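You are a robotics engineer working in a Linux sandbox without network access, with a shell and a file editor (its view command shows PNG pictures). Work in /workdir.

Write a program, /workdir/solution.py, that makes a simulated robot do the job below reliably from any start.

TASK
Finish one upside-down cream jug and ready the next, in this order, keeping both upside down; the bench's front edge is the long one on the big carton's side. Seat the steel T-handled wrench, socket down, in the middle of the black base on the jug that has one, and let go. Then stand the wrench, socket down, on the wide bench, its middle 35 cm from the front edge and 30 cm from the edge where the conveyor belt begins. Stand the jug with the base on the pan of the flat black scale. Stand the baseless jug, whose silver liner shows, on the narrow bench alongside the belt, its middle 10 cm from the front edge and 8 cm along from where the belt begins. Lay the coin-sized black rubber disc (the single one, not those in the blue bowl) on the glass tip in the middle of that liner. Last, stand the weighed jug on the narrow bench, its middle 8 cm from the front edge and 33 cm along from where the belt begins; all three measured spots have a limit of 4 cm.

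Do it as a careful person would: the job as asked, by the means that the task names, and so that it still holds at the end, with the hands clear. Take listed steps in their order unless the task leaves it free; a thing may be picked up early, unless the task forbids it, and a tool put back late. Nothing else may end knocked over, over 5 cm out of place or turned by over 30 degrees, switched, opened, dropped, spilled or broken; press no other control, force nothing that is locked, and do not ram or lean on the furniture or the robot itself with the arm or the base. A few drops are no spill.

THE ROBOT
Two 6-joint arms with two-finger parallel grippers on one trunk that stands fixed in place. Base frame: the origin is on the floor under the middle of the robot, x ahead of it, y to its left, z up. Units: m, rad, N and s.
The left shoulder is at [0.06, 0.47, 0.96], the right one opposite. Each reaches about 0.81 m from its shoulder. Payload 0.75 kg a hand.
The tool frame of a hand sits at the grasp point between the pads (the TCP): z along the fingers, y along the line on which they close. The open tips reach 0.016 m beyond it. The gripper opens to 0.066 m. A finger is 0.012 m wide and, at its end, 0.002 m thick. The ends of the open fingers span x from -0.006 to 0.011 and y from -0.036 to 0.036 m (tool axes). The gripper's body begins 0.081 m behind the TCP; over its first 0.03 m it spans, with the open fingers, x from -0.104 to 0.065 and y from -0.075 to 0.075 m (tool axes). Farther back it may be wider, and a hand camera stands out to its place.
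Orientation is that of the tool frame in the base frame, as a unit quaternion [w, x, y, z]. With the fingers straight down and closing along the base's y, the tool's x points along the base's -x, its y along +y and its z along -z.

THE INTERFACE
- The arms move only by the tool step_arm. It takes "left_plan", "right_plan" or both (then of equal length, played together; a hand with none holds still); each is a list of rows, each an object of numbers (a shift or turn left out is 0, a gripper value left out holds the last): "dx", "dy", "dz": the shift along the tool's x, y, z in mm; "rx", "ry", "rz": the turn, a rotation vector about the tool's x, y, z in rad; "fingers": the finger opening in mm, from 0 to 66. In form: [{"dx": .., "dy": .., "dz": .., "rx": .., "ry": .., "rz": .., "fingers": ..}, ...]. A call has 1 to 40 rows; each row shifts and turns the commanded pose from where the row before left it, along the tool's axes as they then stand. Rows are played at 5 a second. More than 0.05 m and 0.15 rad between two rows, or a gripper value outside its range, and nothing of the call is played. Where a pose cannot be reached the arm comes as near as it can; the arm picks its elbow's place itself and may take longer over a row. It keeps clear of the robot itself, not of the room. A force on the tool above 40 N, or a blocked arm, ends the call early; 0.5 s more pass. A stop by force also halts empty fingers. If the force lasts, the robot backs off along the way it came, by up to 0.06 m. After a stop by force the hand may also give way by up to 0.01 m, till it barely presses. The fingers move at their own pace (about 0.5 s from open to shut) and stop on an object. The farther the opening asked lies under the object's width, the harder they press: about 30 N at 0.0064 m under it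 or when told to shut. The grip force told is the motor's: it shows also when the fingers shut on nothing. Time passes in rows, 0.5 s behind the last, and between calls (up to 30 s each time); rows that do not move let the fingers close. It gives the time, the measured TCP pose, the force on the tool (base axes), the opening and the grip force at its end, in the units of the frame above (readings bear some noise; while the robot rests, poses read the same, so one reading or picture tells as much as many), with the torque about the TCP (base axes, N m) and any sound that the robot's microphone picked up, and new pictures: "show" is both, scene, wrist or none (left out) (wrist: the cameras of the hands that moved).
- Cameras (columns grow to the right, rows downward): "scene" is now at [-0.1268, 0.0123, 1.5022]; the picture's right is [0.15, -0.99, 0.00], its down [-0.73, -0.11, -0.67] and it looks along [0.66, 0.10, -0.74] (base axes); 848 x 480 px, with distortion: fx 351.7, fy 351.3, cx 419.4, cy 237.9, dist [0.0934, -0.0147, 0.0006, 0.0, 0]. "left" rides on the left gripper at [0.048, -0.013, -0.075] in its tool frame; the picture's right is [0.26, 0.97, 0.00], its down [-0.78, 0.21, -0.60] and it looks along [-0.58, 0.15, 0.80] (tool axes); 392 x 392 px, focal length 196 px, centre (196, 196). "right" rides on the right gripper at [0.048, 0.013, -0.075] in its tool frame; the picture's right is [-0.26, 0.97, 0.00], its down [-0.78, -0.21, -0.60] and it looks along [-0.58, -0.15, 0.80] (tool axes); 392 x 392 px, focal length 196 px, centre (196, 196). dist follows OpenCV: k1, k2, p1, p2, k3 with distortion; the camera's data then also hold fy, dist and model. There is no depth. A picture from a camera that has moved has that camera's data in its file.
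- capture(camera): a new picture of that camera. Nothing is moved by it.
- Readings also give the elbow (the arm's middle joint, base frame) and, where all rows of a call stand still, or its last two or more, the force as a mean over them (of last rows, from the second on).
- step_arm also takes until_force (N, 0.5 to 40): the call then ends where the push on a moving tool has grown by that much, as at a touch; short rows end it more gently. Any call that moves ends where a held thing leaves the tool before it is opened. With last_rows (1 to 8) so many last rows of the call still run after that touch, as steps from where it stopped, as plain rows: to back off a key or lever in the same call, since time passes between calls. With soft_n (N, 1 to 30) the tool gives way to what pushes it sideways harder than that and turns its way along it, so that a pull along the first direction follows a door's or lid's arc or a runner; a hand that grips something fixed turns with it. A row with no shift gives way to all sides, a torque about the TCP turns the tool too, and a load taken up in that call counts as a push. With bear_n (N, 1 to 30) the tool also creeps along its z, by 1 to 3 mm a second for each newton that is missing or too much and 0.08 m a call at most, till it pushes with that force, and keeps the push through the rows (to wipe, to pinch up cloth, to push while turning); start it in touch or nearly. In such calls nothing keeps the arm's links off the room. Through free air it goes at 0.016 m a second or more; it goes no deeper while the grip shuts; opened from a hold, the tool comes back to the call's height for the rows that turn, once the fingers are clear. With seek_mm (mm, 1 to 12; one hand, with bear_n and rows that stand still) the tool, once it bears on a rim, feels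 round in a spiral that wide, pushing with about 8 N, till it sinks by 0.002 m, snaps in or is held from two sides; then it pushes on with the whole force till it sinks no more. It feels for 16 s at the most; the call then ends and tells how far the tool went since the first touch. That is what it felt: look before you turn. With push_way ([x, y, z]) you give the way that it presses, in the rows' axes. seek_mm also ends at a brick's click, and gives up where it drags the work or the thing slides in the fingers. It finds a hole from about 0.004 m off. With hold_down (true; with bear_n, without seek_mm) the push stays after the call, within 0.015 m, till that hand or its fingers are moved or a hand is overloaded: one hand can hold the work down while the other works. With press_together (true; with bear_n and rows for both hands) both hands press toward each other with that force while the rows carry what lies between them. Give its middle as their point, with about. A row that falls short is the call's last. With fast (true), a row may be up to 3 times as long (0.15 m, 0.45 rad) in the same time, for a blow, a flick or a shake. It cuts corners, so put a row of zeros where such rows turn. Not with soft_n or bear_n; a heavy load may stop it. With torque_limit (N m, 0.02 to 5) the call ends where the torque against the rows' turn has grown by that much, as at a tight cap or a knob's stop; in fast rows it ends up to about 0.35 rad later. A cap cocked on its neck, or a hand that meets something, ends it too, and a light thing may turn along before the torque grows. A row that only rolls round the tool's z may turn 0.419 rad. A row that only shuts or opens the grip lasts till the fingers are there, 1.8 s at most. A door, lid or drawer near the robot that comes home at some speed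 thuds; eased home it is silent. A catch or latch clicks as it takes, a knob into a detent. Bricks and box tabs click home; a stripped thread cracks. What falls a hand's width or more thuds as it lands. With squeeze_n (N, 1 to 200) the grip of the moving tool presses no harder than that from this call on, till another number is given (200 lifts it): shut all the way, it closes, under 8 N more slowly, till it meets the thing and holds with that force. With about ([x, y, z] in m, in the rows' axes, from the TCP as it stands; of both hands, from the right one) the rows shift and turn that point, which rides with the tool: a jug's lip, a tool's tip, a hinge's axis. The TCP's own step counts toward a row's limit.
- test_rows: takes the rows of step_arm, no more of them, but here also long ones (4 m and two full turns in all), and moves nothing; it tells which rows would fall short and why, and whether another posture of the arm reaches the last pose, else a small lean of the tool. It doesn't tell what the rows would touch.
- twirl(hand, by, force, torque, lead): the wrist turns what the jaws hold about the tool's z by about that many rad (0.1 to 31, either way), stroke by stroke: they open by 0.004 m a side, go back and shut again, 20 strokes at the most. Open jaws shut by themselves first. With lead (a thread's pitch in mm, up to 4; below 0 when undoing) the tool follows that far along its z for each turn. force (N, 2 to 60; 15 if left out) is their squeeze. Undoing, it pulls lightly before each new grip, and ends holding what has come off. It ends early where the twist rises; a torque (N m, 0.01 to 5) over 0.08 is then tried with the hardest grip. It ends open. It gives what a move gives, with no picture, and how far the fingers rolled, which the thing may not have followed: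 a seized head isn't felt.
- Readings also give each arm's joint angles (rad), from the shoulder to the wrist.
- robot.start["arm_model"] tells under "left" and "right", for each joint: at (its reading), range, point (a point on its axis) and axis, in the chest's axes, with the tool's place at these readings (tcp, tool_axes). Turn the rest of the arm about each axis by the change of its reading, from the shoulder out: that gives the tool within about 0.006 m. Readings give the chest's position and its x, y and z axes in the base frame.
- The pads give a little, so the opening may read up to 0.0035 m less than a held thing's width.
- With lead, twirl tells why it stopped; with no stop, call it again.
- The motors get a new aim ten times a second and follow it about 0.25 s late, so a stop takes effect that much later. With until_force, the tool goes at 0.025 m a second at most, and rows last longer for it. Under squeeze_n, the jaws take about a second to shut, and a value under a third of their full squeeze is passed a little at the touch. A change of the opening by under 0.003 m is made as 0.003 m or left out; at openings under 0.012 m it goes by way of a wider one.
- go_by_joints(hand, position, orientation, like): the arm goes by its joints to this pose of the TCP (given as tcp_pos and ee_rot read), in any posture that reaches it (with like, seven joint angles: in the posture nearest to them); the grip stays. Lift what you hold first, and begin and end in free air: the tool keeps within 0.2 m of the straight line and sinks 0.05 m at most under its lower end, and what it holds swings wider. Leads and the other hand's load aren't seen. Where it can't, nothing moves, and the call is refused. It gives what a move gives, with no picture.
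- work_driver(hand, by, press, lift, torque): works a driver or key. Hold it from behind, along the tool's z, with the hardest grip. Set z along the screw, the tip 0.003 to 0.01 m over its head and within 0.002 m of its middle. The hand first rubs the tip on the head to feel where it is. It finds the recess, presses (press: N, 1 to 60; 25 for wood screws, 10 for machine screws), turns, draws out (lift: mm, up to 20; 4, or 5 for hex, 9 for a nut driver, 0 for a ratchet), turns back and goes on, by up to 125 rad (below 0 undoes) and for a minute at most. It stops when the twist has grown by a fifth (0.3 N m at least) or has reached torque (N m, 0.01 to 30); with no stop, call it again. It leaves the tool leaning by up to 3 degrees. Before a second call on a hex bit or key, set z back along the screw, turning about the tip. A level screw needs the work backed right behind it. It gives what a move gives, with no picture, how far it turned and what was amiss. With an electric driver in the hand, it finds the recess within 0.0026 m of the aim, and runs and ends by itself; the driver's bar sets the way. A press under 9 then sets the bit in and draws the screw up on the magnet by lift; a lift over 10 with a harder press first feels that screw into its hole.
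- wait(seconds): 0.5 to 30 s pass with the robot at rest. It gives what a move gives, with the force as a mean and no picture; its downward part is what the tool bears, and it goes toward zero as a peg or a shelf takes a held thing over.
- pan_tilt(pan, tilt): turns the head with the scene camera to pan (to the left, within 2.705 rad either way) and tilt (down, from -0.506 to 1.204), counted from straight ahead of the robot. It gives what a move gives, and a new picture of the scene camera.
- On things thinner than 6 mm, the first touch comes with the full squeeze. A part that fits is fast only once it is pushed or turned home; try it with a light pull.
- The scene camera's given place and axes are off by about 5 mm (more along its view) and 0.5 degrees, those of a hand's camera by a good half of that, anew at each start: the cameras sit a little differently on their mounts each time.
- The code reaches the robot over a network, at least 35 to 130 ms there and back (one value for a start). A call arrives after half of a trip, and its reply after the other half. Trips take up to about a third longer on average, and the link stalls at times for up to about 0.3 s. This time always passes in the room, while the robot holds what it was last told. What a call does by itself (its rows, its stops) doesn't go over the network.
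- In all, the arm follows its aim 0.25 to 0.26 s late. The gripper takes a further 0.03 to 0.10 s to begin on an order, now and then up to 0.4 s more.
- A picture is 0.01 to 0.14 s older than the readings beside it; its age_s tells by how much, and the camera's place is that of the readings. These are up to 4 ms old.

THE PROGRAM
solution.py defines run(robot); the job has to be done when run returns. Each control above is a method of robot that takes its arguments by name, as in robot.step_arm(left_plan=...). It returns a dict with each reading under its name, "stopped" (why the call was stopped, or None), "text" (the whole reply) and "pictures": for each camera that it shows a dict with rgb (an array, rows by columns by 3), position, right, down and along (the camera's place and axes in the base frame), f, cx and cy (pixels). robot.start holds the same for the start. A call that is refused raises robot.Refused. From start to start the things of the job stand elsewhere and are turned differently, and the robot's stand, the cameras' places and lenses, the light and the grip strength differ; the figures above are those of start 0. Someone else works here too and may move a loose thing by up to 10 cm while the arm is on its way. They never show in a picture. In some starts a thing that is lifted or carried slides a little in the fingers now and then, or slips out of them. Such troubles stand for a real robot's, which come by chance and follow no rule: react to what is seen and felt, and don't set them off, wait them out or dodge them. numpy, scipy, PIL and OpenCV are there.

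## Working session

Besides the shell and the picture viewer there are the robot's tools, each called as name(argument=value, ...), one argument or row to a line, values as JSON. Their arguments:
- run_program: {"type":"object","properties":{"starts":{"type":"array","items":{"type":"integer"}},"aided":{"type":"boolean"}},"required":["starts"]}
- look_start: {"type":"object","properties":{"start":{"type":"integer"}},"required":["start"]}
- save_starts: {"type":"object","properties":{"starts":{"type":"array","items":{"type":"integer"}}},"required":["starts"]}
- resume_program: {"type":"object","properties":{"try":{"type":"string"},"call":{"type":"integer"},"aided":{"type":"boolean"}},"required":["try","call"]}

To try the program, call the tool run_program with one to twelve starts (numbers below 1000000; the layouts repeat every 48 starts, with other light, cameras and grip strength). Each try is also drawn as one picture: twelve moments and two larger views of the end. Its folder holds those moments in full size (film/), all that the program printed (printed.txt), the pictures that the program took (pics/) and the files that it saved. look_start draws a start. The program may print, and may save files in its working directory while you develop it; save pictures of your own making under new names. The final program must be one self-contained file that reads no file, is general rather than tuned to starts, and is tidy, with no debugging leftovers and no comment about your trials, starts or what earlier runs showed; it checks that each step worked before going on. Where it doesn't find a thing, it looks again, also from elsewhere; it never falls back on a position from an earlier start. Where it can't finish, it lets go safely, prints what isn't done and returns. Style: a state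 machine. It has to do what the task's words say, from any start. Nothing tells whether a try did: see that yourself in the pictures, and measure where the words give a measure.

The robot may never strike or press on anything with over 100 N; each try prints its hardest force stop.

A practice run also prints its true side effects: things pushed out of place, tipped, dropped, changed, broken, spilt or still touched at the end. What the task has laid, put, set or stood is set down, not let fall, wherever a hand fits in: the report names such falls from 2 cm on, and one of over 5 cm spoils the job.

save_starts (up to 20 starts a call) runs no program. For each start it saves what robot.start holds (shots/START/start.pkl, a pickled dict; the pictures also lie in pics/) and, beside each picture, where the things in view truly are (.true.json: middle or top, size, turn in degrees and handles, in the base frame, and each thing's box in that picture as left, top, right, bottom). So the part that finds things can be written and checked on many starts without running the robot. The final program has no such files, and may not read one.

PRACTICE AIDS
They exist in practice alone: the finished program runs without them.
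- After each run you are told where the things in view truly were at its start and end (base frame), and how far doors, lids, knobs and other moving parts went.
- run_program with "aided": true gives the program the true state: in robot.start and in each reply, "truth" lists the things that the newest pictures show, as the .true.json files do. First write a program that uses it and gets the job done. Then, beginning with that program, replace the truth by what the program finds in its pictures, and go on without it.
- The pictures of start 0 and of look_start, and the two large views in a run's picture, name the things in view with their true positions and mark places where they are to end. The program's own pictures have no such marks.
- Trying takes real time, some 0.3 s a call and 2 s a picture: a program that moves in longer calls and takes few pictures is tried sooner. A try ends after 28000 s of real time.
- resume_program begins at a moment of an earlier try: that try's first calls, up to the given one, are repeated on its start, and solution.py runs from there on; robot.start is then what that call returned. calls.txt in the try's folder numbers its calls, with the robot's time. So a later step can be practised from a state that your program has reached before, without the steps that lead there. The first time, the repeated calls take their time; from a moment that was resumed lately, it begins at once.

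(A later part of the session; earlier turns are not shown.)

```bash
cd /workdir; cat src/p4*.py; cat src/p6*.py
```

```text
# ---------------------------------------------------------------- ways of holding the things

class Hold(NamedTuple):
    tool: Pose       # in the thing's frame
    opening: float   # of the fingers on the way in and out
    widths: tuple    # least and most that they may read when shut on it
    cost: float
    force: float = 200.0
    play: float = np.pi    # how far the thing may swing in it and still be handled well


class Load(NamedTuple):
    name: str
    shape: Shape
    hold: Hold
    pose: Pose       # in the tool's frame
    origin: Pose     # where it was taken
    width: float     # of the fingers on it
    sag: np.ndarray  # of the arm without it
    is_askew: bool = False


def backed(tool, distance):
    return tool.shifted(-distance * tool.R[:, 2])


def pinch(point, yaw, lean, x=0.004):
    """Fingers down with their tips at the point: the tips' middle, or the place x on them."""
    tool = fingers_down(point, yaw, lean)
    return tool.shifted(-tool.R @ [x, 0.0, 0.016])


def wrench_holds():
    """On the rod: from above at its middle, or from the side next to the socket."""
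    for yaw in (0.0, np.pi):
        for lean in (0.25, 0.35, 0.5):
            tool = fingers_down(Wrench.ROD_HEIGHT * UP, yaw, lean)
            yield Hold(tool.shifted(-tool.R @ [0.002, 0.0, -0.005]), 0.03, (0.004, 0.012), 2 * abs(lean - 0.35))
        for side, slant, lean in grid([1, -1], np.linspace(-0.45, 0.45, 7), [1.1, 1.2, 1.3]):
            rod, z = heading(yaw), fingers_down(np.zeros(3), yaw + side * np.pi / 2 + slant, lean).R[:, 2]
            y = unit(np.cross(rod, z))
            tool = Pose(0.055 * rod + Wrench.ROD_HEIGHT * UP + 0.003 * z, np.column_stack([np.cross(y, z), y, z]))
            yield Hold(tool, 0.04, (0.004, 0.012), 2 + 2 * abs(slant) + 10 * abs(1.25 - lean), play=0.2)


def rim_holds(radius, depth, azimuths, opening, widths):
    """Across a ring or a wall, the fingers leaning along it."""
    for azimuth, side, lean in grid(azimuths, [1, -1], [0.0, 0.15, 0.3, 0.45, 0.6]):
        tool = pinch(radius * heading(azimuth) + depth * UP, azimuth + side * np.pi / 2, lean)
        yield Hold(tool, opening, widths, 10 * (lean - 0.1) ** 2)


def disc_holds():
    """Lightly across its rim, for the rubber gives, with the tips' lower corners beside its middle."""
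    for yaw, lean in grid(ALL_ROUND, [0.1, 0.2, 0.3, 0.45, 0.6]):
        yield Hold(pinch(np.zeros(3), yaw, lean, 0.008), 0.042, (0.019, 0.031), 12 * (lean - 0.22) ** 2, 4.0, 0.24)


HOLDS = {
    "wrench": list(wrench_holds()),
    "based": list(rim_holds(0.048, BasedJug.SEAT + 0.003, [np.pi / 4 + k * np.pi / 2 + d for k in range(4)
                                                             for d in (-0.3, 0.0, 0.3)], 0.044, (0.017, 0.027))),
    "baseless": list(rim_holds(0.074, Jug.top - 0.03, np.arange(1, 16) * np.pi / 8, 0.036, (0.0012, 0.008))),
    "disc": list(disc_holds()),
}


# ---------------------------------------------------------------- the job

SPOTS = {"wrench": (0.35, 0.30), "baseless": (0.10, -0.08), "based": (0.08, -0.33)}
SPOT_LIMIT, HEAD_ERROR = 0.04, 0.008
SPARE_SPOTS = grid([0.07, 0.15, 0.23], np.linspace(-0.33, 0.15, 7))
SEAT_LIMITS = {"wrench": (0.004, 0.003, 0.09), "disc": (0.003, 0.0025, 0.15)}    # aside, too high, leaning
MOST_TRIES, MOST_NUDGES = 14, 3


class Job(Cell):
    """Each state looks whether its step is done. If so it names the next state, else it acts and looks again."""

    STEPS = {
        "prepare": "getting ready",
        "seat_wrench": "seating the wrench in the base",
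        "stand_wrench": "standing the wrench on the wide bench",
        "weigh_jug": "standing the jug with the base on the scale",
        "stand_baseless": "standing the baseless jug on the narrow bench",
        "lay_disc": "laying the disc on the glass tip",
        "stand_weighed": "standing the weighed jug on the narrow bench",
        "look_over": "making sure that all still stands",
    }

    def __init__(self, robot):
        super().__init__(robot)
        self.weighed, self.nudges = False, 0
        self.slants = cycle([0.0, 0.7, -0.7])    # so that looks at the same thing differ

    def run(self):
        state, tries = "prepare", dict.fromkeys(self.STEPS, 0)
        while state in self.STEPS and tries[state] < MOST_TRIES:
            tries[state] += 1
            try:
                if any(arm.load for arm in self.arms.values()):
                    raise Trouble("a hand is not free")
                state = getattr(self, state)()
                if not tries.get(state):
                    self.tried_holds.clear()
            except Trouble as trouble:
                print(f"Trouble while {self.STEPS[state]}: {trouble}.")
                self.let_go()
        if state == "done":
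            print("The job is done.")
        else:
            self.give_up()
            print("Not done: " + "; ".join(list(self.STEPS.values())[list(self.STEPS).index(state):]) + ".")

    # ---- the states

    def prepare(self):
        for arm in self.arms.values():
            if not arm.mount:
                arm.reset()
                self.calibrate(arm)
                self.park(but=self.arms["right"] if arm.hand == "left" else None)
        return "seat_wrench"

    def seat_wrench(self):
        if self.is_seated("wrench"):
            return "stand_wrench"
        self.survey("based", "wrench")
        jug, wrench = self.things["based"], self.things["wrench"]
        seats = [jug @ upright(BasedJug.SEAT * UP, np.pi / 4 + k * np.pi / 2) for k in range(4)]
        goals = [(seat, 0.3 * abs(wrap(seat.yaw() - wrench.yaw())) + self.onward_strain(seat)) for seat in seats]
        arm, seat = self.fetch("wrench", goals, 0.03)
        self.persist(self.insert, arm, jug.inverse() @ seat)
        return "seat_wrench"

    def stand_wrench(self):
        if self.on_jug("wrench") and "wrench" not in self.riding:
            self.inspect("wrench", afresh=True)
        self.survey("wrench")
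        if self.stands_on("wrench", self.spot_of("wrench")):
            return "weigh_jug"
        self.move_to("wrench", self.spot_of("wrench"), 0.028)
        return "stand_wrench"

    def weigh_jug(self):
        if not self.weighed:
            self.survey("based", "scale")
            self.weighed = self.stands_on("based", self.pan())
        if self.weighed:
            return "stand_baseless"
        self.move_to("based", self.pan(), 0.04, [self.spot_of("baseless").p])
        return "weigh_jug"

    def stand_baseless(self):
        self.survey("baseless")
        if self.stands_on("baseless", self.spot_of("baseless")):
            return "lay_disc"
        later = self.spot_of("based").p
        self.move_to("baseless", self.spot_of("baseless"), 0.022, [later, later + 0.07 * LEFT])
        return "stand_baseless"

    def lay_disc(self):
        if self.is_seated("disc"):
            return "stand_weighed"
        self.nudges += 1
        if "disc" in self.riding and self.nudges <= MOST_NUDGES and self.nudge_disc():
            return "lay_disc"
        self.nudges = 0
        self.survey("baseless", "disc")
        jug = self.things["baseless"]
        goals = [(upright(jug.put(BaselessJug.SEAT * UP), yaw), 0.2 * abs(yaw)) for yaw in ALL_ROUND]
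        arm, seat = self.fetch("disc", goals, 0.03)
        self.lay(arm, jug.inverse() @ seat)
        return "lay_disc"

    def stand_weighed(self):
        self.survey("based")
        if self.stands_on("based", self.spot_of("based")):
            return "look_over"
        self.move_to("based", self.spot_of("based"), 0.02)
        return "stand_weighed"

    def look_over(self):
        self.survey(*SPOTS)
        for name, state in zip(SPOTS, ("stand_wrench", "stand_baseless", "stand_weighed")):
            if not self.stands_on(name, self.spot_of(name), slack=HEAD_ERROR):
                return state
        return "done"

    # ---- where things belong

    def spot_of(self, name):
        return self.bench @ upright((*SPOTS[name], 0.0))

    def middle_of(self, name, place):
        """The point of a thing that belongs over the place: on the pan, that is the jug's axis."""
        return SHAPES[name].middle if place.p[2] < BENCH_HEIGHT + 0.005 else np.zeros(3)

    def stands_on(self, name, place, slack=0.0):
        miss = self.things[name].put(self.middle_of(name, place)) - place.p
        return length(miss[:2]) < SPOT_LIMIT - HEAD_ERROR - length(SHAPES[name].middle) + slack and abs(miss[2]) < 0.05

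    def goals(self, name, start, place, later=()):
        """The poses that put a thing on a place, with their costs in turning, crowding and blocking later places."""
        shape, goals = SHAPES[name], []
        is_jug = isinstance(shape, Jug)
        for by in np.linspace(-1.8, 1.8, 19) if is_jug else ALL_ROUND:
            goal = upright(place.p, start.yaw() + by) @ upright(-self.middle_of(name, place))
            way = [upright(start.p + (goal.p - start.p) * s, start.yaw() + by * s) for s in (0.25, 0.5, 0.75)] * is_jug
            room = min(self.clearance(pose.put(shape.skin()) + 0.045 * UP, name) for pose in [*way, goal])
            blocking = sum(max(0.13 - length((goal.put(0.13 * AHEAD) - point)[:2]), 0) for point in later)
            if room > 0.002:
                goals.append((goal, (0.6 if is_jug else 0.1) * abs(by) + 150 * max(0.025 - room, 0) + 20 * blocking))
        return goals

    def spare_goals(self, name, start):
        """The poses on free bench at which a thing may be left for a while, with their costs."""
        goals = []
        for inward, along in SPARE_SPOTS:
            place = self.bench @ upright((inward, along, 0.0))
            room = self.clearance(place.p + np.outer([0.2], UP), name)
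            free = self.clearance(place.put(SHAPES[name].skin()) + 0.005 * UP, name) > 0.012
            if free and ("scale" in self.things or inward < 0.1) and length(place.p - start.p) > 0.05:
                goals += [(goal, cost + 60 * max(0.12 - room, 0) + 4 * abs(along))
                          for goal, cost in self.goals(name, start, place)]
        return goals

    def onward_strain(self, seat):
        """How hard it would be for the left hand to take the wrench from this seat."""
        return min(6.0, *(self.arms["left"].strain(seat @ hold.tool) + hold.cost for hold in HOLDS["wrench"]))

    # ---- moving them

    def fetch(self, name, goals, height):
        """Takes and lifts a thing so that it can go to one of the goals; gives the arm and that goal."""
        choice = self.choose(name, goals)
        chosen = choice or self.choose(name, self.spare_goals(name, self.things[name]))
        if not chosen:
            self.false_leads += [(name, self.things[name])] * 2 * (name == "disc")
            raise Trouble(f"no hand can take the {name} where it has to go")
        arm, hold, goal = chosen
        self.take(arm, name, hold)
        self.lift(arm, height)
        if not choice:
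            self.carry(arm, goal)
            raise Trouble(f"the {name} had to be set down elsewhere for a better hold")
        return arm, goal

    def move_to(self, name, place, height, later=()):
        goals = self.goals(name, self.things[name], place, later)
        arm, goal = self.fetch(name, goals, height)
        self.persist(self.carry, arm, [*self.easiest(arm, goals), goal][0])

    def easiest(self, arm, goals):
        """The goals at which this hand can best leave its load, as that now sits in the fingers."""
        costs = [(cost + self.placing_cost(arm, self.holding(arm, goal.shifted(arm.offset)), arm.load.name), goal)
                 for goal, cost in goals]
        return leading([(-cost, goal) for cost, goal in costs if cost < np.inf], 3)

    def persist(self, action, arm, target):
        """Tries an action with a load again while that is still held, after a new look at the things."""
        for _ in range(2):
            try:
                return action(arm, target)
            except Trouble as trouble:
                if not arm.holds():
                    raise
                print(f"Trouble with the {arm.load.name}: {trouble}.")
                self.lift_clear(arm)
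                if action != self.carry:
                    self.survey(JUG_OF[arm.load.name])
        return action(arm, target)

    def compare(self, arm, seat, extent=0.004):
        """Measures the load and its jug in one picture; gives the seat's pose, and the load's in the seat's frame."""
        view = arm.look()
        self.check_load(arm, view)
        if arm.load.is_askew:
            raise Trouble(f"the {arm.load.name} sits askew in the fingers")
        seat = self.measure(arm, JUG_OF[arm.load.name], extent, view) @ seat
        return seat, seat.inverse() @ arm.tool() @ arm.load.pose

    def steer(self, arm, seat, height, speed=0.04):
        """Moves the load to a height over its seat, which is given in the jug's frame."""
        jug = self.things[JUG_OF[arm.load.name]].shifted(arm.offset)
        arm.move(self.holding(arm, jug @ seat @ upright(height * UP)), speed=speed)

    def hover(self, arm, seat, lip):
        """Steers the load by the camera till it hangs true over its seat's lip; gives the way on to the seat."""
        self.steer(arm, seat, lip + 0.007)
        for _ in range(10):
            place, miss = self.compare(arm, seat)
            way = place.R @ -miss.p
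            if length(way[:2]) > 0.005 or not 0.002 < miss.p[2] - lip < 0.014 or length(turn_of(miss.R)) > 0.035:
                self.steer(arm, seat, lip + 0.007)
            elif length(way[:2]) > 0.001:
                arm.inch(way * [1, 1, 0])
            else:
                return way
        raise Trouble(f"the {arm.load.name} does not come to rest over its seat")

    def offer(self, arm, seat, lip):
        """Lowers the load into its seat till it is held up; gives the height that it then has over the seat."""
        way = self.hover(arm, seat, lip)
        bottom = arm.tool().p[2] + way[2]
        arm.inch(way + 0.002 * UP, lip - 0.001)
        return arm.tool().p[2] - bottom

    def insert(self, arm, seat):
        """Steers the held wrench into the base, each attempt a little beside the last, and lets it go."""
        over = self.holding(arm, self.things["based"].shifted(arm.offset) @ seat @ upright(0.045 * UP))
        self.travel(arm, over.shifted(over.R @ [-0.012, 0.05 * SIDE[arm.hand], 0.0]), then=over)
        self.compare(arm, seat, 0.04)
        self.steer(arm, seat, 0.03, speed=0.06)
        self.compare(arm, seat, 0.012)
        for attempt in range(5):
            self.offer(arm, seat @ upright(0.0007 * np.sqrt(attempt) * heading(2.4 * attempt)), BasedJug.LIP)
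            miss = self.compare(arm, seat)[1]
            if miss.p[2] + Wrench.OUTER * length(miss.tilt()) < BasedJug.LIP - 0.003:
                arm.touch_down(0.004, 0.012)
                return self.release(arm)
            arm.rise(0.01)
        raise Trouble("the wrench does not go into the base")

    def lay(self, arm, seat):
        """Steers the held disc onto the glass tip and lets it go."""
        jug = self.things["baseless"].shifted(arm.offset)
        tool = self.holding(arm, jug @ seat)
        self.travel(arm, self.vantage(arm, tool, jug.put(Jug.top * UP), 0.25), then=tool)
        self.compare(arm, seat, 0.04)
        self.steer(arm, seat, 0.045, speed=0.08)
        self.compare(arm, seat, 0.012)
        self.steer(arm, seat, 0.025)
        for _ in range(3):
            if self.offer(arm, seat, BaselessJug.LIP) < BaselessJug.LIP + 0.001:
                return self.release(arm)
        raise Trouble("the disc does not come down on the tip")

    def nudge_disc(self):
        """Pushes a disc that leans on the glass tip home, by shutting the fingers part way along its slope."""
        lying = self.riding["disc"]
        aside, downhill = length(lying.p[:2]), unit(lying.R[:, 2] * [1, 1, 0])
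        if aside > Disc.RADIUS or length(lying.tilt()) < 0.2:
            return False
        self.riding["disc"] = upright(BaselessJug.SEAT * UP - 0.002 * (downhill + UP), bearing(downhill))
        self.things["disc"] = self.things["baseless"] @ self.riding["disc"]
        holds = [hold._replace(opening=min(hold.opening + 2 * aside, WIDE_OPEN))
                 for hold in HOLDS["disc"] if abs(hold.tool.R[0, 1]) > 0.99]
        choice = self.choose("disc", [(self.things["disc"], 0.0)], holds)
        if choice:
            arm, hold, _ = choice
            self.approach(arm, "disc", hold)
            arm.grip(0.028, hold.force)
            self.withdraw(arm, hold.opening)
        return bool(choice)

    def inspect(self, name, afresh):
        """Looks how a thing lies on its jug, from where the hand is or afresh; gives its pose in the seat's frame."""
        under, height = JUG_OF[name], SHAPES[JUG_OF[name]].SEAT * UP
        self.riding.pop(name, None)
        if afresh:
            self.survey(under)
        point = self.things[under].put(height)
        arm = min(self.arms.values(), key=lambda arm: length((arm.shoulder if afresh else arm.tool().p) - point))
        if afresh:
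            above = fingers_down(point, bearing(point - arm.shoulder) + next(self.slants), 0.2)
            self.travel(arm, self.vantage(arm, above, point + arm.offset, 0.18 if name == "disc" else 0.21))
        with suppress(Trouble):
            view = arm.look()
            jug = self.measure(arm, under, 0.04 if afresh else 0.012, view)
            seat = upright(jug.put(height), self.things[name].yaw())
            seen = find_resting(view, SHAPES[name], seat)
            if seen.share > 0.6 and seen.count > 35:
                self.riding[name], self.things[name] = jug.inverse() @ seen.pose, seen.pose.shifted(-arm.offset)
                return seat.inverse() @ seen.pose
        return None

    def is_seated(self, name):
        """Whether a thing lies in its seat; where the first look leaves doubt, a second one decides."""
        for afresh in (False, True):
            miss = self.on_jug(name) and self.inspect(name, afresh)
            if miss:
                worst = np.max(np.array([length(miss.p[:2]), miss.p[2], length(miss.tilt())]) / SEAT_LIMITS[name])
                if worst < 1:
                    self.riding[name] = upright(self.riding[name].p - miss.p[2] * UP, self.riding[name].yaw())
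                if not 1 <= worst < 2:
                    return worst < 1
        return False

    def let_go(self):
        """Sets down what a hand still holds on free bench, and frees the hands."""
        self.riding.clear()
        for arm in self.arms.values():
            if arm.holds():
                self.lift_clear(arm)
            for goal in self.refuges(arm) if arm.holds() else ():
                if arm.holds():
                    with suppress(Trouble):
                        self.carry(arm, goal)
            with suppress(Trouble):
                if arm.load and not arm.holds():
                    self.unload(arm)
                if not arm.load and arm.tool().p[2] < HIGH:
                    arm.grip(max(arm.width(), 0.04))
                    arm.move(backed(arm.tool(), 0.05), speed=0.06)
                    arm.reset()

    def refuges(self, arm):
        """The best poses at which this hand can leave its load."""
        name, origin = arm.load.name, arm.load.origin.shifted(-arm.offset)
        now = (arm.tool() @ arm.load.pose).shifted(-arm.offset)
        goals = self.spare_goals(name, now)
        if name == "wrench":
            goals += self.goals(name, now, self.spot_of(name))
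        if origin.p[2] < BENCH_HEIGHT + 0.05:
            goals.append((upright(origin.p, origin.yaw()), -5.0))
        return self.easiest(arm, goals)

    def give_up(self):
        """Lowers what could not be put aside where it is, and takes the hands away."""
        for arm in self.arms.values():
            if arm.holds():
                with suppress(Trouble):
                    self.set_down(arm, 0.4)
        with suppress(Trouble):
            self.park()


def run(robot):
    Job(robot).run()
```

```bash
cd /workdir; cat src/p5*.py
```

```text
# ---------------------------------------------------------------- looking and handling

SHAPES = {"based": BasedJug(), "baseless": BaselessJug(), "stack": Stack(), "wrench": Wrench(), "disc": Disc(),
          "scale": Scale()}
JUG_OF = {"wrench": "based", "disc": "baseless"}
BENCH_HEIGHT = 0.72
GAZES = [(0.0, 0.8), (0.25, 0.7), (-0.25, 0.9)]
LOOKOUTS = [("right", 0.22, -0.3), ("right", 0.2, -0.12), ("right", 0.2, -0.48),
            ("left", 0.25, 0.1), ("left", 0.3, 0.32)]
# For the left hand: x, y, z, yaw and lean of poses that put the fingers before various backgrounds.
BACKDROPS = [(0.38, 0.3, 1.16, -0.5, 0.2), (0.38, 0.5, 1.2, 0.0, 1.05), (0.28, 0.52, 1.15, 0.0, 0.1),
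             (0.4, 0.35, 1.16, 0.5, 0.2), (0.38, 0.5, 1.2, -0.4, 0.9), (0.42, 0.25, 1.16, -1.0, 0.4)]
HEAD_SPREAD = [0.02, 0.02, 0.015, 0.005, 0.005, 0.1]
HAND_SPREAD = [0.02, 0.02, 0.015, 0.04, 0.04, 0.06]
CLOSE_SPREAD = [0.006, 0.006, 0.004, 0.012, 0.012, 0.01]


class Cell:
    """The robot at the bench: where the things are, and how they are found, taken and set down.

    Poses are kept as the head's camera finds them; each arm adds its own offset."""

    def __init__(self, robot):
        self.link = Link(robot)
        self.arms = {hand: Arm(self.link, hand) for hand in SIDE}
        self.bench = None
        self.things = {}           # the poses of those that no hand holds
        self.riding = {}           # the poses, in its frame, of those that were seen to lie on a jug
        self.false_leads = []      # names and poses of things that a hand did not find there
        self.tried_holds = []

    def holder(self, name):
        return next((arm for arm in self.arms.values() if arm.load and arm.load.name == name), None)

    def on_jug(self, name):
        return name in self.things and self.things[name].p[2] > BENCH_HEIGHT + 0.1

    def pan(self):
        return self.things["scale"] @ upright(Scale.middle + Scale.top * UP)

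    # ---- the head's camera

    def head_views(self):
        """Pictures from one gaze after another, each brought in line with the bench."""
        for pan, tilt in GAZES:
            view = View(self.link.call("pan_tilt", pan=pan, tilt=tilt)["pictures"]["scene"])
            near = self.bench or upright((0.33, 0.0, BENCH_HEIGHT))
            extent = (0.03, 0.03, 0.0) if self.bench else (0.2, 0.32, 0.0)
            seen = find(view, Bench(), near, extent, [0.02, 0.02, 0.0005, 0.002, 0.002, 0.05])
            if seen:
                self.bench = self.bench or upright(seen.pose.p, seen.pose.yaw())
                view.pose = self.bench @ upright(seen.pose.p, seen.pose.yaw()).inverse() @ view.pose
                yield view

    def unblocked(self, view, name, pose, offset=0.0):
        """The view less the things that may hide the named one at the pose, and less its lookalikes."""
        def distance(key, at):
            return length(at.put(SHAPES[key].top * UP) - view.pose.p)

        others = [(key, at.shifted(offset)) for key, at in self.things.items() if key != name]
        hiding = [(SHAPES[key], at) for key, at in others if at.p[2] + SHAPES[key].top > pose.p[2] + 0.05
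                  and (name == "disc" or distance(key, at) < distance(name, pose))]
        leads = [at.shifted(offset) for key, at in self.false_leads if key == name]
        lookalikes = [(SHAPES[name], at) for at in leads if sum(length(at.p - other.p) < 0.02 for other in leads) > 1]
        return view.without(*hiding, *lookalikes)

    def spot_in(self, view, name, near, extent, swing):
        """The pose of a thing in the head's picture, slid along the line of sight to the height of near."""
        shape, view = SHAPES[name], self.unblocked(view, name, near)
        seen = find(view, shape, near, (*extent, 0), HEAD_SPREAD, swing, 5 if extent[0] > 0.1 else 2)
        if not seen or seen.share < 0.55:
            return None
        middle, eye = seen.pose.put(shape.top / 2 * UP), view.pose.p
        middle = eye + (middle - eye) * (near.p[2] + shape.top / 2 - eye[2]) / (middle[2] - eye[2])
        if any(SHAPES[key].gap(at.local(middle)) < -0.025 for key, at in self.things.items() if key != name):
            return None
        return upright(middle - shape.top / 2 * UP, seen.pose.yaw())

    def spot(self, view, name):
        """Looks where the thing was left, and then all over the bench."""
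        places = [(self.things[name], (0.03, 0.03), 0.2)] if name in self.things and not self.on_jug(name) else []
        if name == "wrench" and "based" in self.things:
            places.append((self.things["based"].shifted(BasedJug.SEAT * UP), (0.02, 0.02), np.pi))
        if name == "based" and "scale" in self.things:
            places.append((self.pan(), (0.04, 0.04), np.pi))
        places.append((self.bench @ upright((0.24, 0.0, 0.0)), (0.24, 0.48 if name == "disc" else 0.56), np.pi))
        for place in places:
            pose = self.spot_in(view, name, *place)
            if pose:
                self.things[name] = pose
                return True
        return False

    def survey(self, *needed):
        """Finds the tall things and the needed ones anew; what the head misses, the hands look for."""
        self.park()
        missing = [name for name in SHAPES if (name in needed or SHAPES[name].top > 0.05)
                   and not self.holder(name) and name not in self.riding]
        for view in self.head_views():
            missing = [name for name in missing if not self.spot(view, name)]
            if not set(missing) & set(needed):
                break
        if not self.bench:
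            raise Trouble("the bench is not in sight")
        for name in set(missing) & set(needed):
            self.hunt(name)
        for name, pose in self.riding.items():
            self.things[name] = self.things[JUG_OF[name]] @ pose

    # ---- the hands' cameras

    def calibrate(self, arm):
        """Measures the camera's mount against the fingers, which show best in a blend of several pictures."""
        pictures, sightings, side = [arm.picture()], [], SIDE[arm.hand]
        stated = arm.read_pose().inverse() @ camera_of(pictures[0])
        for x, y, z, yaw, lean in BACKDROPS:
            self.travel(arm, fingers_down((x, y * side, z), yaw * side, lean))
            newest = arm.picture()
            sightings += [find_fingers([newest, *others], stated, arm.width())
                          for count in range(3) for others in combinations(pictures, count)]
            pictures.append(newest)
            best = max(sightings, key=Sighting.merit)
            if best.share > 0.9:
                break
        if best.share < 0.7:
            raise Trouble(f"the {arm.hand} camera does not show the fingers")
        arm.mount = best.pose.inverse() @ stated

    def vantage(self, arm, tool, point, distance):
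        """A pose like the tool's from which the point shows above the fingers."""
        toward, options = unit(np.cross(tool.R[:, 2], (point - arm.shoulder) * [1, 1, 0])), []
        for lean, share in grid([0.0, 0.15, 0.3, 0.45], [1.0, 0.85, 0.7]):
            R = turn(lean * toward) @ tool.R
            pose = Pose(point - R @ (arm.mount.p + share * distance * np.array([-0.17, 0.0, 1.0])), R)
            cost = arm.strain(pose) + 4 * lean + 8 * (1 - share)
            if cost < 12 and self.room(arm, arm.solve(pose)) > 0.015:
                options.append((-cost, pose))
        return leading(options, 1)[0] if options else backed(tool, 0.09)

    def hunt(self, name):
        """Looks for a thing from above, from one place after another."""
        for hand, *place in LOOKOUTS:
            arm = self.arms[hand]
            near = (self.bench @ upright((*place, 0.0))).shifted(arm.offset)
            self.park(but=arm)
            self.travel(arm, self.vantage(arm, fingers_down(near.p, -0.3 * SIDE[hand], 0.15), near.p, 0.46))
            view = self.unblocked(arm.look(), name, near, arm.offset)
            seen = find(view, SHAPES[name], near, (0.15, 0.15, 0), HAND_SPREAD, np.pi, 5)
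            if seen and seen.share > 0.55:
                pose = seen.pose if name == "disc" else arm.level(seen.pose)
                self.things[name] = upright((*(pose.p - arm.offset)[:2], BENCH_HEIGHT), pose.yaw())
                return
        self.false_leads.clear()
        if JUG_OF.get(name) in self.things:    # the next look goes to its jug
            self.things[name] = self.things[JUG_OF[name]].shifted(SHAPES[JUG_OF[name]].SEAT * UP)
        raise Trouble(f"the {name} is not to be found")

    def measure(self, arm, name, extent, view=None):
        """The pose of a thing as this hand finds it, up to extent from where it is thought to be.

        What lies on a jug is measured together with that jug."""
        view = self.unblocked(view or arm.look(), name, self.things[name].shifted(arm.offset), arm.offset)
        if arm.load:
            view = view.without((arm.load.shape, arm.tool() @ arm.load.pose))
        if name not in self.riding:
            return self.locate(arm, name, SHAPES[name], extent, view)
        shape, swing = (WrenchedJug(self.riding[name]), 0.12) if name == "wrench" else (BaselessJug(), 0.0)
        pose = self.locate(arm, JUG_OF[name], shape, extent, view, swing) @ self.riding[name]
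        self.things[name] = pose.shifted(-arm.offset)
        return pose

    def locate(self, arm, name, shape, extent, view, swing=0.12):
        """Finds an upright thing in a hand's picture and corrects that arm's offset.

        It also corrects the skew where all of the thing shows large: the disc from near, the others from afar,
        and a jug from just above it."""
        near, far, is_disc = self.things[name].shifted(arm.offset), extent > 0.02, name == "disc"
        spread, swaying = np.array(HAND_SPREAD if far else CLOSE_SPREAD), far and not is_disc
        if not isinstance(shape, Jug):
            spread[3:] = np.maximum(spread[3:], [0.07, 0.07, 0.05] if is_disc else [0.04, 0.04, 0.05])
        elif arm.is_laden():
            spread[3:5] = np.maximum(spread[3:5], 0.02)
        extents = (extent, extent, 0.018 if swaying else min(extent, 0.01))
        seen = find(view, shape, near, extents, spread, swing * far, 3 if far else 2, 0.07 * swaying)
        if not seen:
            self.false_leads += [(name, self.things[name])] * (far and is_disc)
            raise Trouble(f"the {name} is not where it was")
        if far != is_disc or arm.is_laden():
            pose = arm.level(seen.pose)
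        else:
            pose = seen.pose.turned(-seen.pose.tilt(), seen.pose.put(shape.top * UP))
        arm.offset = pose.p - self.things[name].p
        self.things[name] = upright(self.things[name].p, pose.yaw())
        return pose

    def check_load(self, arm, view=None):
        """Makes sure that the hand still holds its load, and measures how that sits in the fingers.

        A load that has swung too far to be levelled keeps its former turn: it rights itself when it is set down."""
        load, tool = arm.load, arm.tool()
        if not arm.holds():
            raise Trouble(f"the {load.name} has slipped from the fingers")
        seen = find_held(view or arm.look(), load.shape, tool, tool @ load.pose)
        if seen.share > load.shape.held_share and seen.count >= 15:
            pose = tool.inverse() @ seen.pose
            is_askew = length((load.hold.tool @ pose).tilt()) > load.hold.play
            arm.load = load._replace(pose=Pose(pose.p, load.pose.R) if is_askew else pose, is_askew=is_askew)

    # ---- getting about

    def clearance(self, points, but=None):
        rooms = [SHAPES[name].room(pose.local(points)).min() for name, pose in self.things.items() if name != but]
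        return min([*rooms, points[:, 2].min() - BENCH_HEIGHT + 0.01])

    def room(self, arm, q):
        """The least distance of the arm, its fingers and its load from the things and the bench."""
        tool = arm.tool(q)
        points = [arm.body(q), tool.put(grid([0.004], [-0.04, 0.0, 0.04], [0.016, -0.03]))]
        if arm.load:
            points.append((tool @ arm.load.pose).put(arm.load.shape.skin()))
        return self.clearance(np.vstack(points) - arm.offset)

    def raised(self, arm, q, height, least):
        """Joint angles with the tool lifted to a height, and drawn in by least or as far as the reach needs."""
        tool = arm.tool(q)
        inward = unit((arm.shoulder - tool.p) * [1, 1, 0])
        for d in np.arange(least, 0.26, 0.02) if height > tool.p[2] else ():
            high = arm.solve(tool.shifted((height - tool.p[2]) * UP + d * inward), q)
            if margin(high) > 0.06 and arm.stretch(high) < (max(0.54, arm.stretch(q) - 0.005) if arm.load else 0.57):
                return high
        return q

    def routes(self, arm, start, end):
        """Lists of joint angles that lead from start to end, the lowest first, each with the room that it may lack."""
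        for share in (0.85, 0.7, 0.55) if arm.is_overdrawn(start) else ():
            swivelled = np.r_[end[0], start[1:]]
            drawn_in = swivelled + share * (end - swivelled)
            drawn_in[1] = max(drawn_in[1], start[1])
            yield [start, swivelled, drawn_in, end], 0.018
        low = max(arm.tool(q).p[2] for q in (start, end)) + 0.03
        heights = [(0, 0), (0, low), (low, low), (0, HIGH), (HIGH, 0), (HIGH, HIGH), (HIGH + 0.08, HIGH + 0.08)]
        for (out, home), inward in product(heights, (0.0, 0.06, 0.12)):
            yield [start, self.raised(arm, start, out, inward), self.raised(arm, end, home, inward), end], 0.0
        for inward in (0.0, 0.03, 0.06):    # by steps, so as to keep to a straight line in a gap between the jugs
            out, home = ([self.raised(arm, q, HIGH - below, inward * (1 - 3 * below)) for below in (0.24, 0.12, 0.0)]
                         for q in (start, end))
            yield [start, *out, *home[::-1], end], 0.0

    def travel(self, arm, goal, then=None):
        """Goes to a pose in free air, over the things if they are in the way, in a posture that suits the next."""
        start, end, routes = arm.joints(), arm.solve(goal, arm.solve(then or goal)), []
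        if margin(end) < 0.01:
            raise Trouble(f"the {arm.hand} arm cannot reach {np.round(goal.p, 2)}")
        for stops, allowed in self.routes(arm, start, end):
            path = [start] + [q for a, b in zip(stops, stops[1:]) if a is not b
                              for q in arm.swung(a, b, 0.16 if arm.load else 0.25)]
            rooms, places = np.array([self.room(arm, q) for q in path]), np.array([arm.tool(q).p for q in path])
            from_ends = [rooms[k] - 0.004 + 0.15 * length(places - places[k]) for k in (0, -1)]
            routes.append(((np.minimum(np.minimum(*from_ends), 0.035) - rooms).max(), len(routes), path[1:]))
            if routes[-1][0] <= allowed:
                break
        lack, _, path = min(routes)
        if lack > 0.02:
            raise Trouble(f"the {arm.hand} arm has no free way")
        arm.swing(path, fingers=WIDE_OPEN if not arm.load and rooms[0] > 0.01 else None)

    def park(self, but=None):
        for arm in self.arms.values():
            rest = fingers_down((0.28, 0.52 * SIDE[arm.hand], 1.15), 0.0, 0.1)
            if arm.load:
                rest = Pose(rest.p, turn(wrap(-bearing(-arm.tool().R[:, 0])) * UP) @ arm.tool().R)
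            if arm is not but and length(arm.tool().p - rest.p) > 0.04:
                self.travel(arm, rest)

    # ---- taking and setting down

    def choose(self, name, goals, holds=None):
        """The arm, hold and goal that suit best, or None. The goals come as (pose, cost)."""
        pose, options = self.things[name], []
        for arm in self.arms.values():
            tried = [hold.tool for *who, hold in self.tried_holds if who == [arm, name]]
            for hold in holds or HOLDS[name]:
                tool = pose.shifted(arm.offset) @ hold.tool
                _, sloping, leaning = tool.R[2] - hold.tool.R[2]
                cost = hold.cost + arm.strain(tool) + 15 * abs(sloping) + 8 * max(leaning, 0)
                if cost < 14:
                    cost += 0.3 * arm.strain(backed(tool, 0.07)) + self.lifting_cost(arm, tool, name)
                if cost < 14:
                    cost += 0.5 * min(sum(length(turn_of(other.R.T @ hold.tool.R)) < 0.3 for other in tried), 3)
                    options.append((cost + self.crowding(arm, tool, name), arm, hold))
        best, choice = 28.0, None
        for cost, arm, hold in sorted(options, key=lambda option: option[0]):
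            for goal, extra in goals:
                if cost + extra < best:
                    tool = goal.shifted(arm.offset) @ hold.tool
                    total = cost + extra + self.placing_cost(arm, tool, name, best - cost - extra)
                    if total < best:
                        best, choice = total, (arm, hold, goal)
        return choice

    def lifting_cost(self, arm, tool, name):
        """From the bench, a load has to be lifted by the shoulder, which is too weak with the wrist far out."""
        too_far = 0.0 if name == "disc" or self.on_jug(name) else max(arm.wrist_reach(arm.solve(tool)) - 0.525, 0)
        return 0.3 * arm.strain(tool.shifted(0.04 * UP)) + 500 * too_far

    def placing_cost(self, arm, tool, name, enough=np.inf):
        cost = arm.strain(tool) + 0.3 * arm.strain(tool.shifted(0.04 * UP))
        return cost + 0.3 * arm.strain(backed(tool, 0.06)) + self.crowding(arm, tool, name) if cost < enough else cost

    def crowding(self, arm, tool, name):
        room = self.clearance(arm.body(arm.solve(tool)) - arm.offset, name)
        return np.inf if room < 0.006 else 100 * max(0.035 - room, 0)

    def approach(self, arm, name, hold):
        """Brings the open fingers round a thing; gives its pose."""
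        shape, pose = SHAPES[name], self.things[name].shifted(arm.offset)
        self.tried_holds.append((arm, name, hold))
        self.park(but=arm)
        distance = 0.27 if isinstance(shape, Jug) else 0.22
        self.travel(arm, self.vantage(arm, pose @ hold.tool, pose.put(shape.top * UP), distance))
        pose = self.measure(arm, name, 0.04)
        self.travel(arm, backed(pose @ hold.tool, 0.06), then=pose @ hold.tool)
        pose = self.measure(arm, name, 0.012)
        arm.move(backed(pose @ hold.tool, 0.04), fingers=hold.opening)
        if name == "disc":
            return self.straddle_disc(arm, hold)
        arm.settle(backed(pose @ hold.tool, 0.04), 0.003)
        arm.move(backed(pose @ hold.tool, 0.008), speed=0.05)
        arm.settle(pose @ hold.tool, 0.002)
        arm.relax()
        return pose

    def take(self, arm, name, hold):
        pose = self.approach(arm, name, hold)
        held = arm.tool().inverse() @ pose
        width = arm.grip(0.0, hold.force)
        if not hold.widths[0] <= width <= hold.widths[1]:
            raise Trouble(f"the fingers did not shut on the {name} as they should")
        held = held.shifted((hold.tool.inverse().p - held.p) * LEFT + (name == "disc") * 0.0012 * held.R[:, 2])
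        arm.load = Load(name, SHAPES[name].gripped(width, held.R[1]), hold, held, pose, width, arm.sag.copy())
        self.things.pop(name)
        self.riding.pop(name, None)

    def straddle_disc(self, arm, hold):
        """Stands the open fingers' tips beside the disc, on what it lies on; gives the disc's pose."""
        pose = self.measure(arm, "disc", 0.008)
        for press in (0.008, 0.009, 0.01, 0.011):
            arm.move((pose @ hold.tool).shifted(0.012 * UP), speed=0.04)
            arm.move((pose @ hold.tool).shifted(0.005 * UP), speed=0.03)
            arm.send([arm.aim.shifted(-press * UP)])
            arm.relax()
            pose = self.measure(arm, "disc", 0.006)
            back, aside, deep = (pose @ hold.tool).local(arm.tool().p)
            if -0.003 < back < 0.002 and abs(aside) < 0.0025 and deep > -0.0008:
                break
        return pose

    def holding(self, arm, pose):
        """The tool's pose that puts the load at the given one."""
        return pose @ arm.load.pose.inverse()

    def lift(self, arm, height):
        origin = arm.load.origin
        arm.rise(height)
        self.check_load(arm)
        lack = origin.p[2] + height - (arm.tool() @ arm.load.pose).p[2]
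        if isinstance(arm.load.shape, Jug):
            arm.move(self.holding(arm, upright(origin.p + height * UP, origin.yaw())), speed=0.05)
        elif lack > 0.006:
            arm.rise(lack)
        if (arm.tool() @ arm.load.pose).p[2] < origin.p[2] + 0.3 * height:
            self.set_down(arm, height)
            raise Trouble(f"the {arm.hand} arm cannot lift in this posture")

    def lift_clear(self, arm):
        """Lifts the load off what it may touch."""
        skin = (arm.tool() @ arm.load.pose).put(arm.load.shape.skin())
        if self.clearance(skin - arm.offset) < 0.014:
            with suppress(Trouble):
                arm.rise(0.028)

    def carry(self, arm, goal):
        """Takes the load to its goal and sets it down: a jug low over the bench, the others over what is in the way."""
        goal = goal.shifted(arm.offset)
        if isinstance(arm.load.shape, Jug):
            self.glide(arm, goal, max(goal.p[2], arm.load.origin.p[2]) + 0.02)
        else:
            self.travel(arm, self.holding(arm, goal.shifted(0.04 * UP)), then=self.holding(arm, goal))
        for height in (0.02, 0.012):
            self.check_load(arm)
            arm.move(self.holding(arm, goal.shifted(height * UP)), speed=0.04)
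        self.set_down(arm, 0.04)

    def glide(self, arm, goal, height):
        """Carries the load upright and in a straight line, at the given level of its foot."""
        start = arm.tool() @ arm.load.pose
        yaw, by = start.yaw(), wrap(goal.yaw() - start.yaw())
        way = [upright((*(start.p + (goal.p - start.p) * s)[:2], height), yaw + by * s) for s in np.arange(1, 6) / 5]
        arm.move(*[self.holding(arm, pose) for pose in way], speed=0.08)

    def set_down(self, arm, most):
        if not arm.touch_down(0.008 if isinstance(arm.load.shape, Jug) else 0.005, most):
            raise Trouble(f"nothing is under the {arm.load.name}")
        self.release(arm)

    def unload(self, arm):
        """Notes the load as standing on what is under it: its jug, the scale or the bench."""
        name, pose = arm.load.name, (arm.tool() @ arm.load.pose).shifted(-arm.offset)
        foot = np.r_[pose.p[:2], BENCH_HEIGHT]
        if name in JUG_OF and length((foot - self.things[JUG_OF[name]].p)[:2]) < Jug.RIM:
            foot[2] += SHAPES[JUG_OF[name]].SEAT
        elif "scale" in self.things and SHAPES["scale"].room(self.things["scale"].local(foot)) < 0:
            foot[2] += Scale.top
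        self.things[name] = upright(foot, pose.yaw())
        arm.load, arm.sag = None, arm.load.sag

    def release(self, arm):
        opening = arm.load.hold.opening
        self.unload(arm)
        self.withdraw(arm, opening)

    def withdraw(self, arm, opening):
        """Opens the fingers and draws them back the way they came."""
        tool = arm.tool()
        arm.relax()
        arm.grip(opening)
        arm.move(backed(tool, 0.02), speed=0.04)
        with suppress(Trouble):
            arm.move(backed(tool, 0.06))
```

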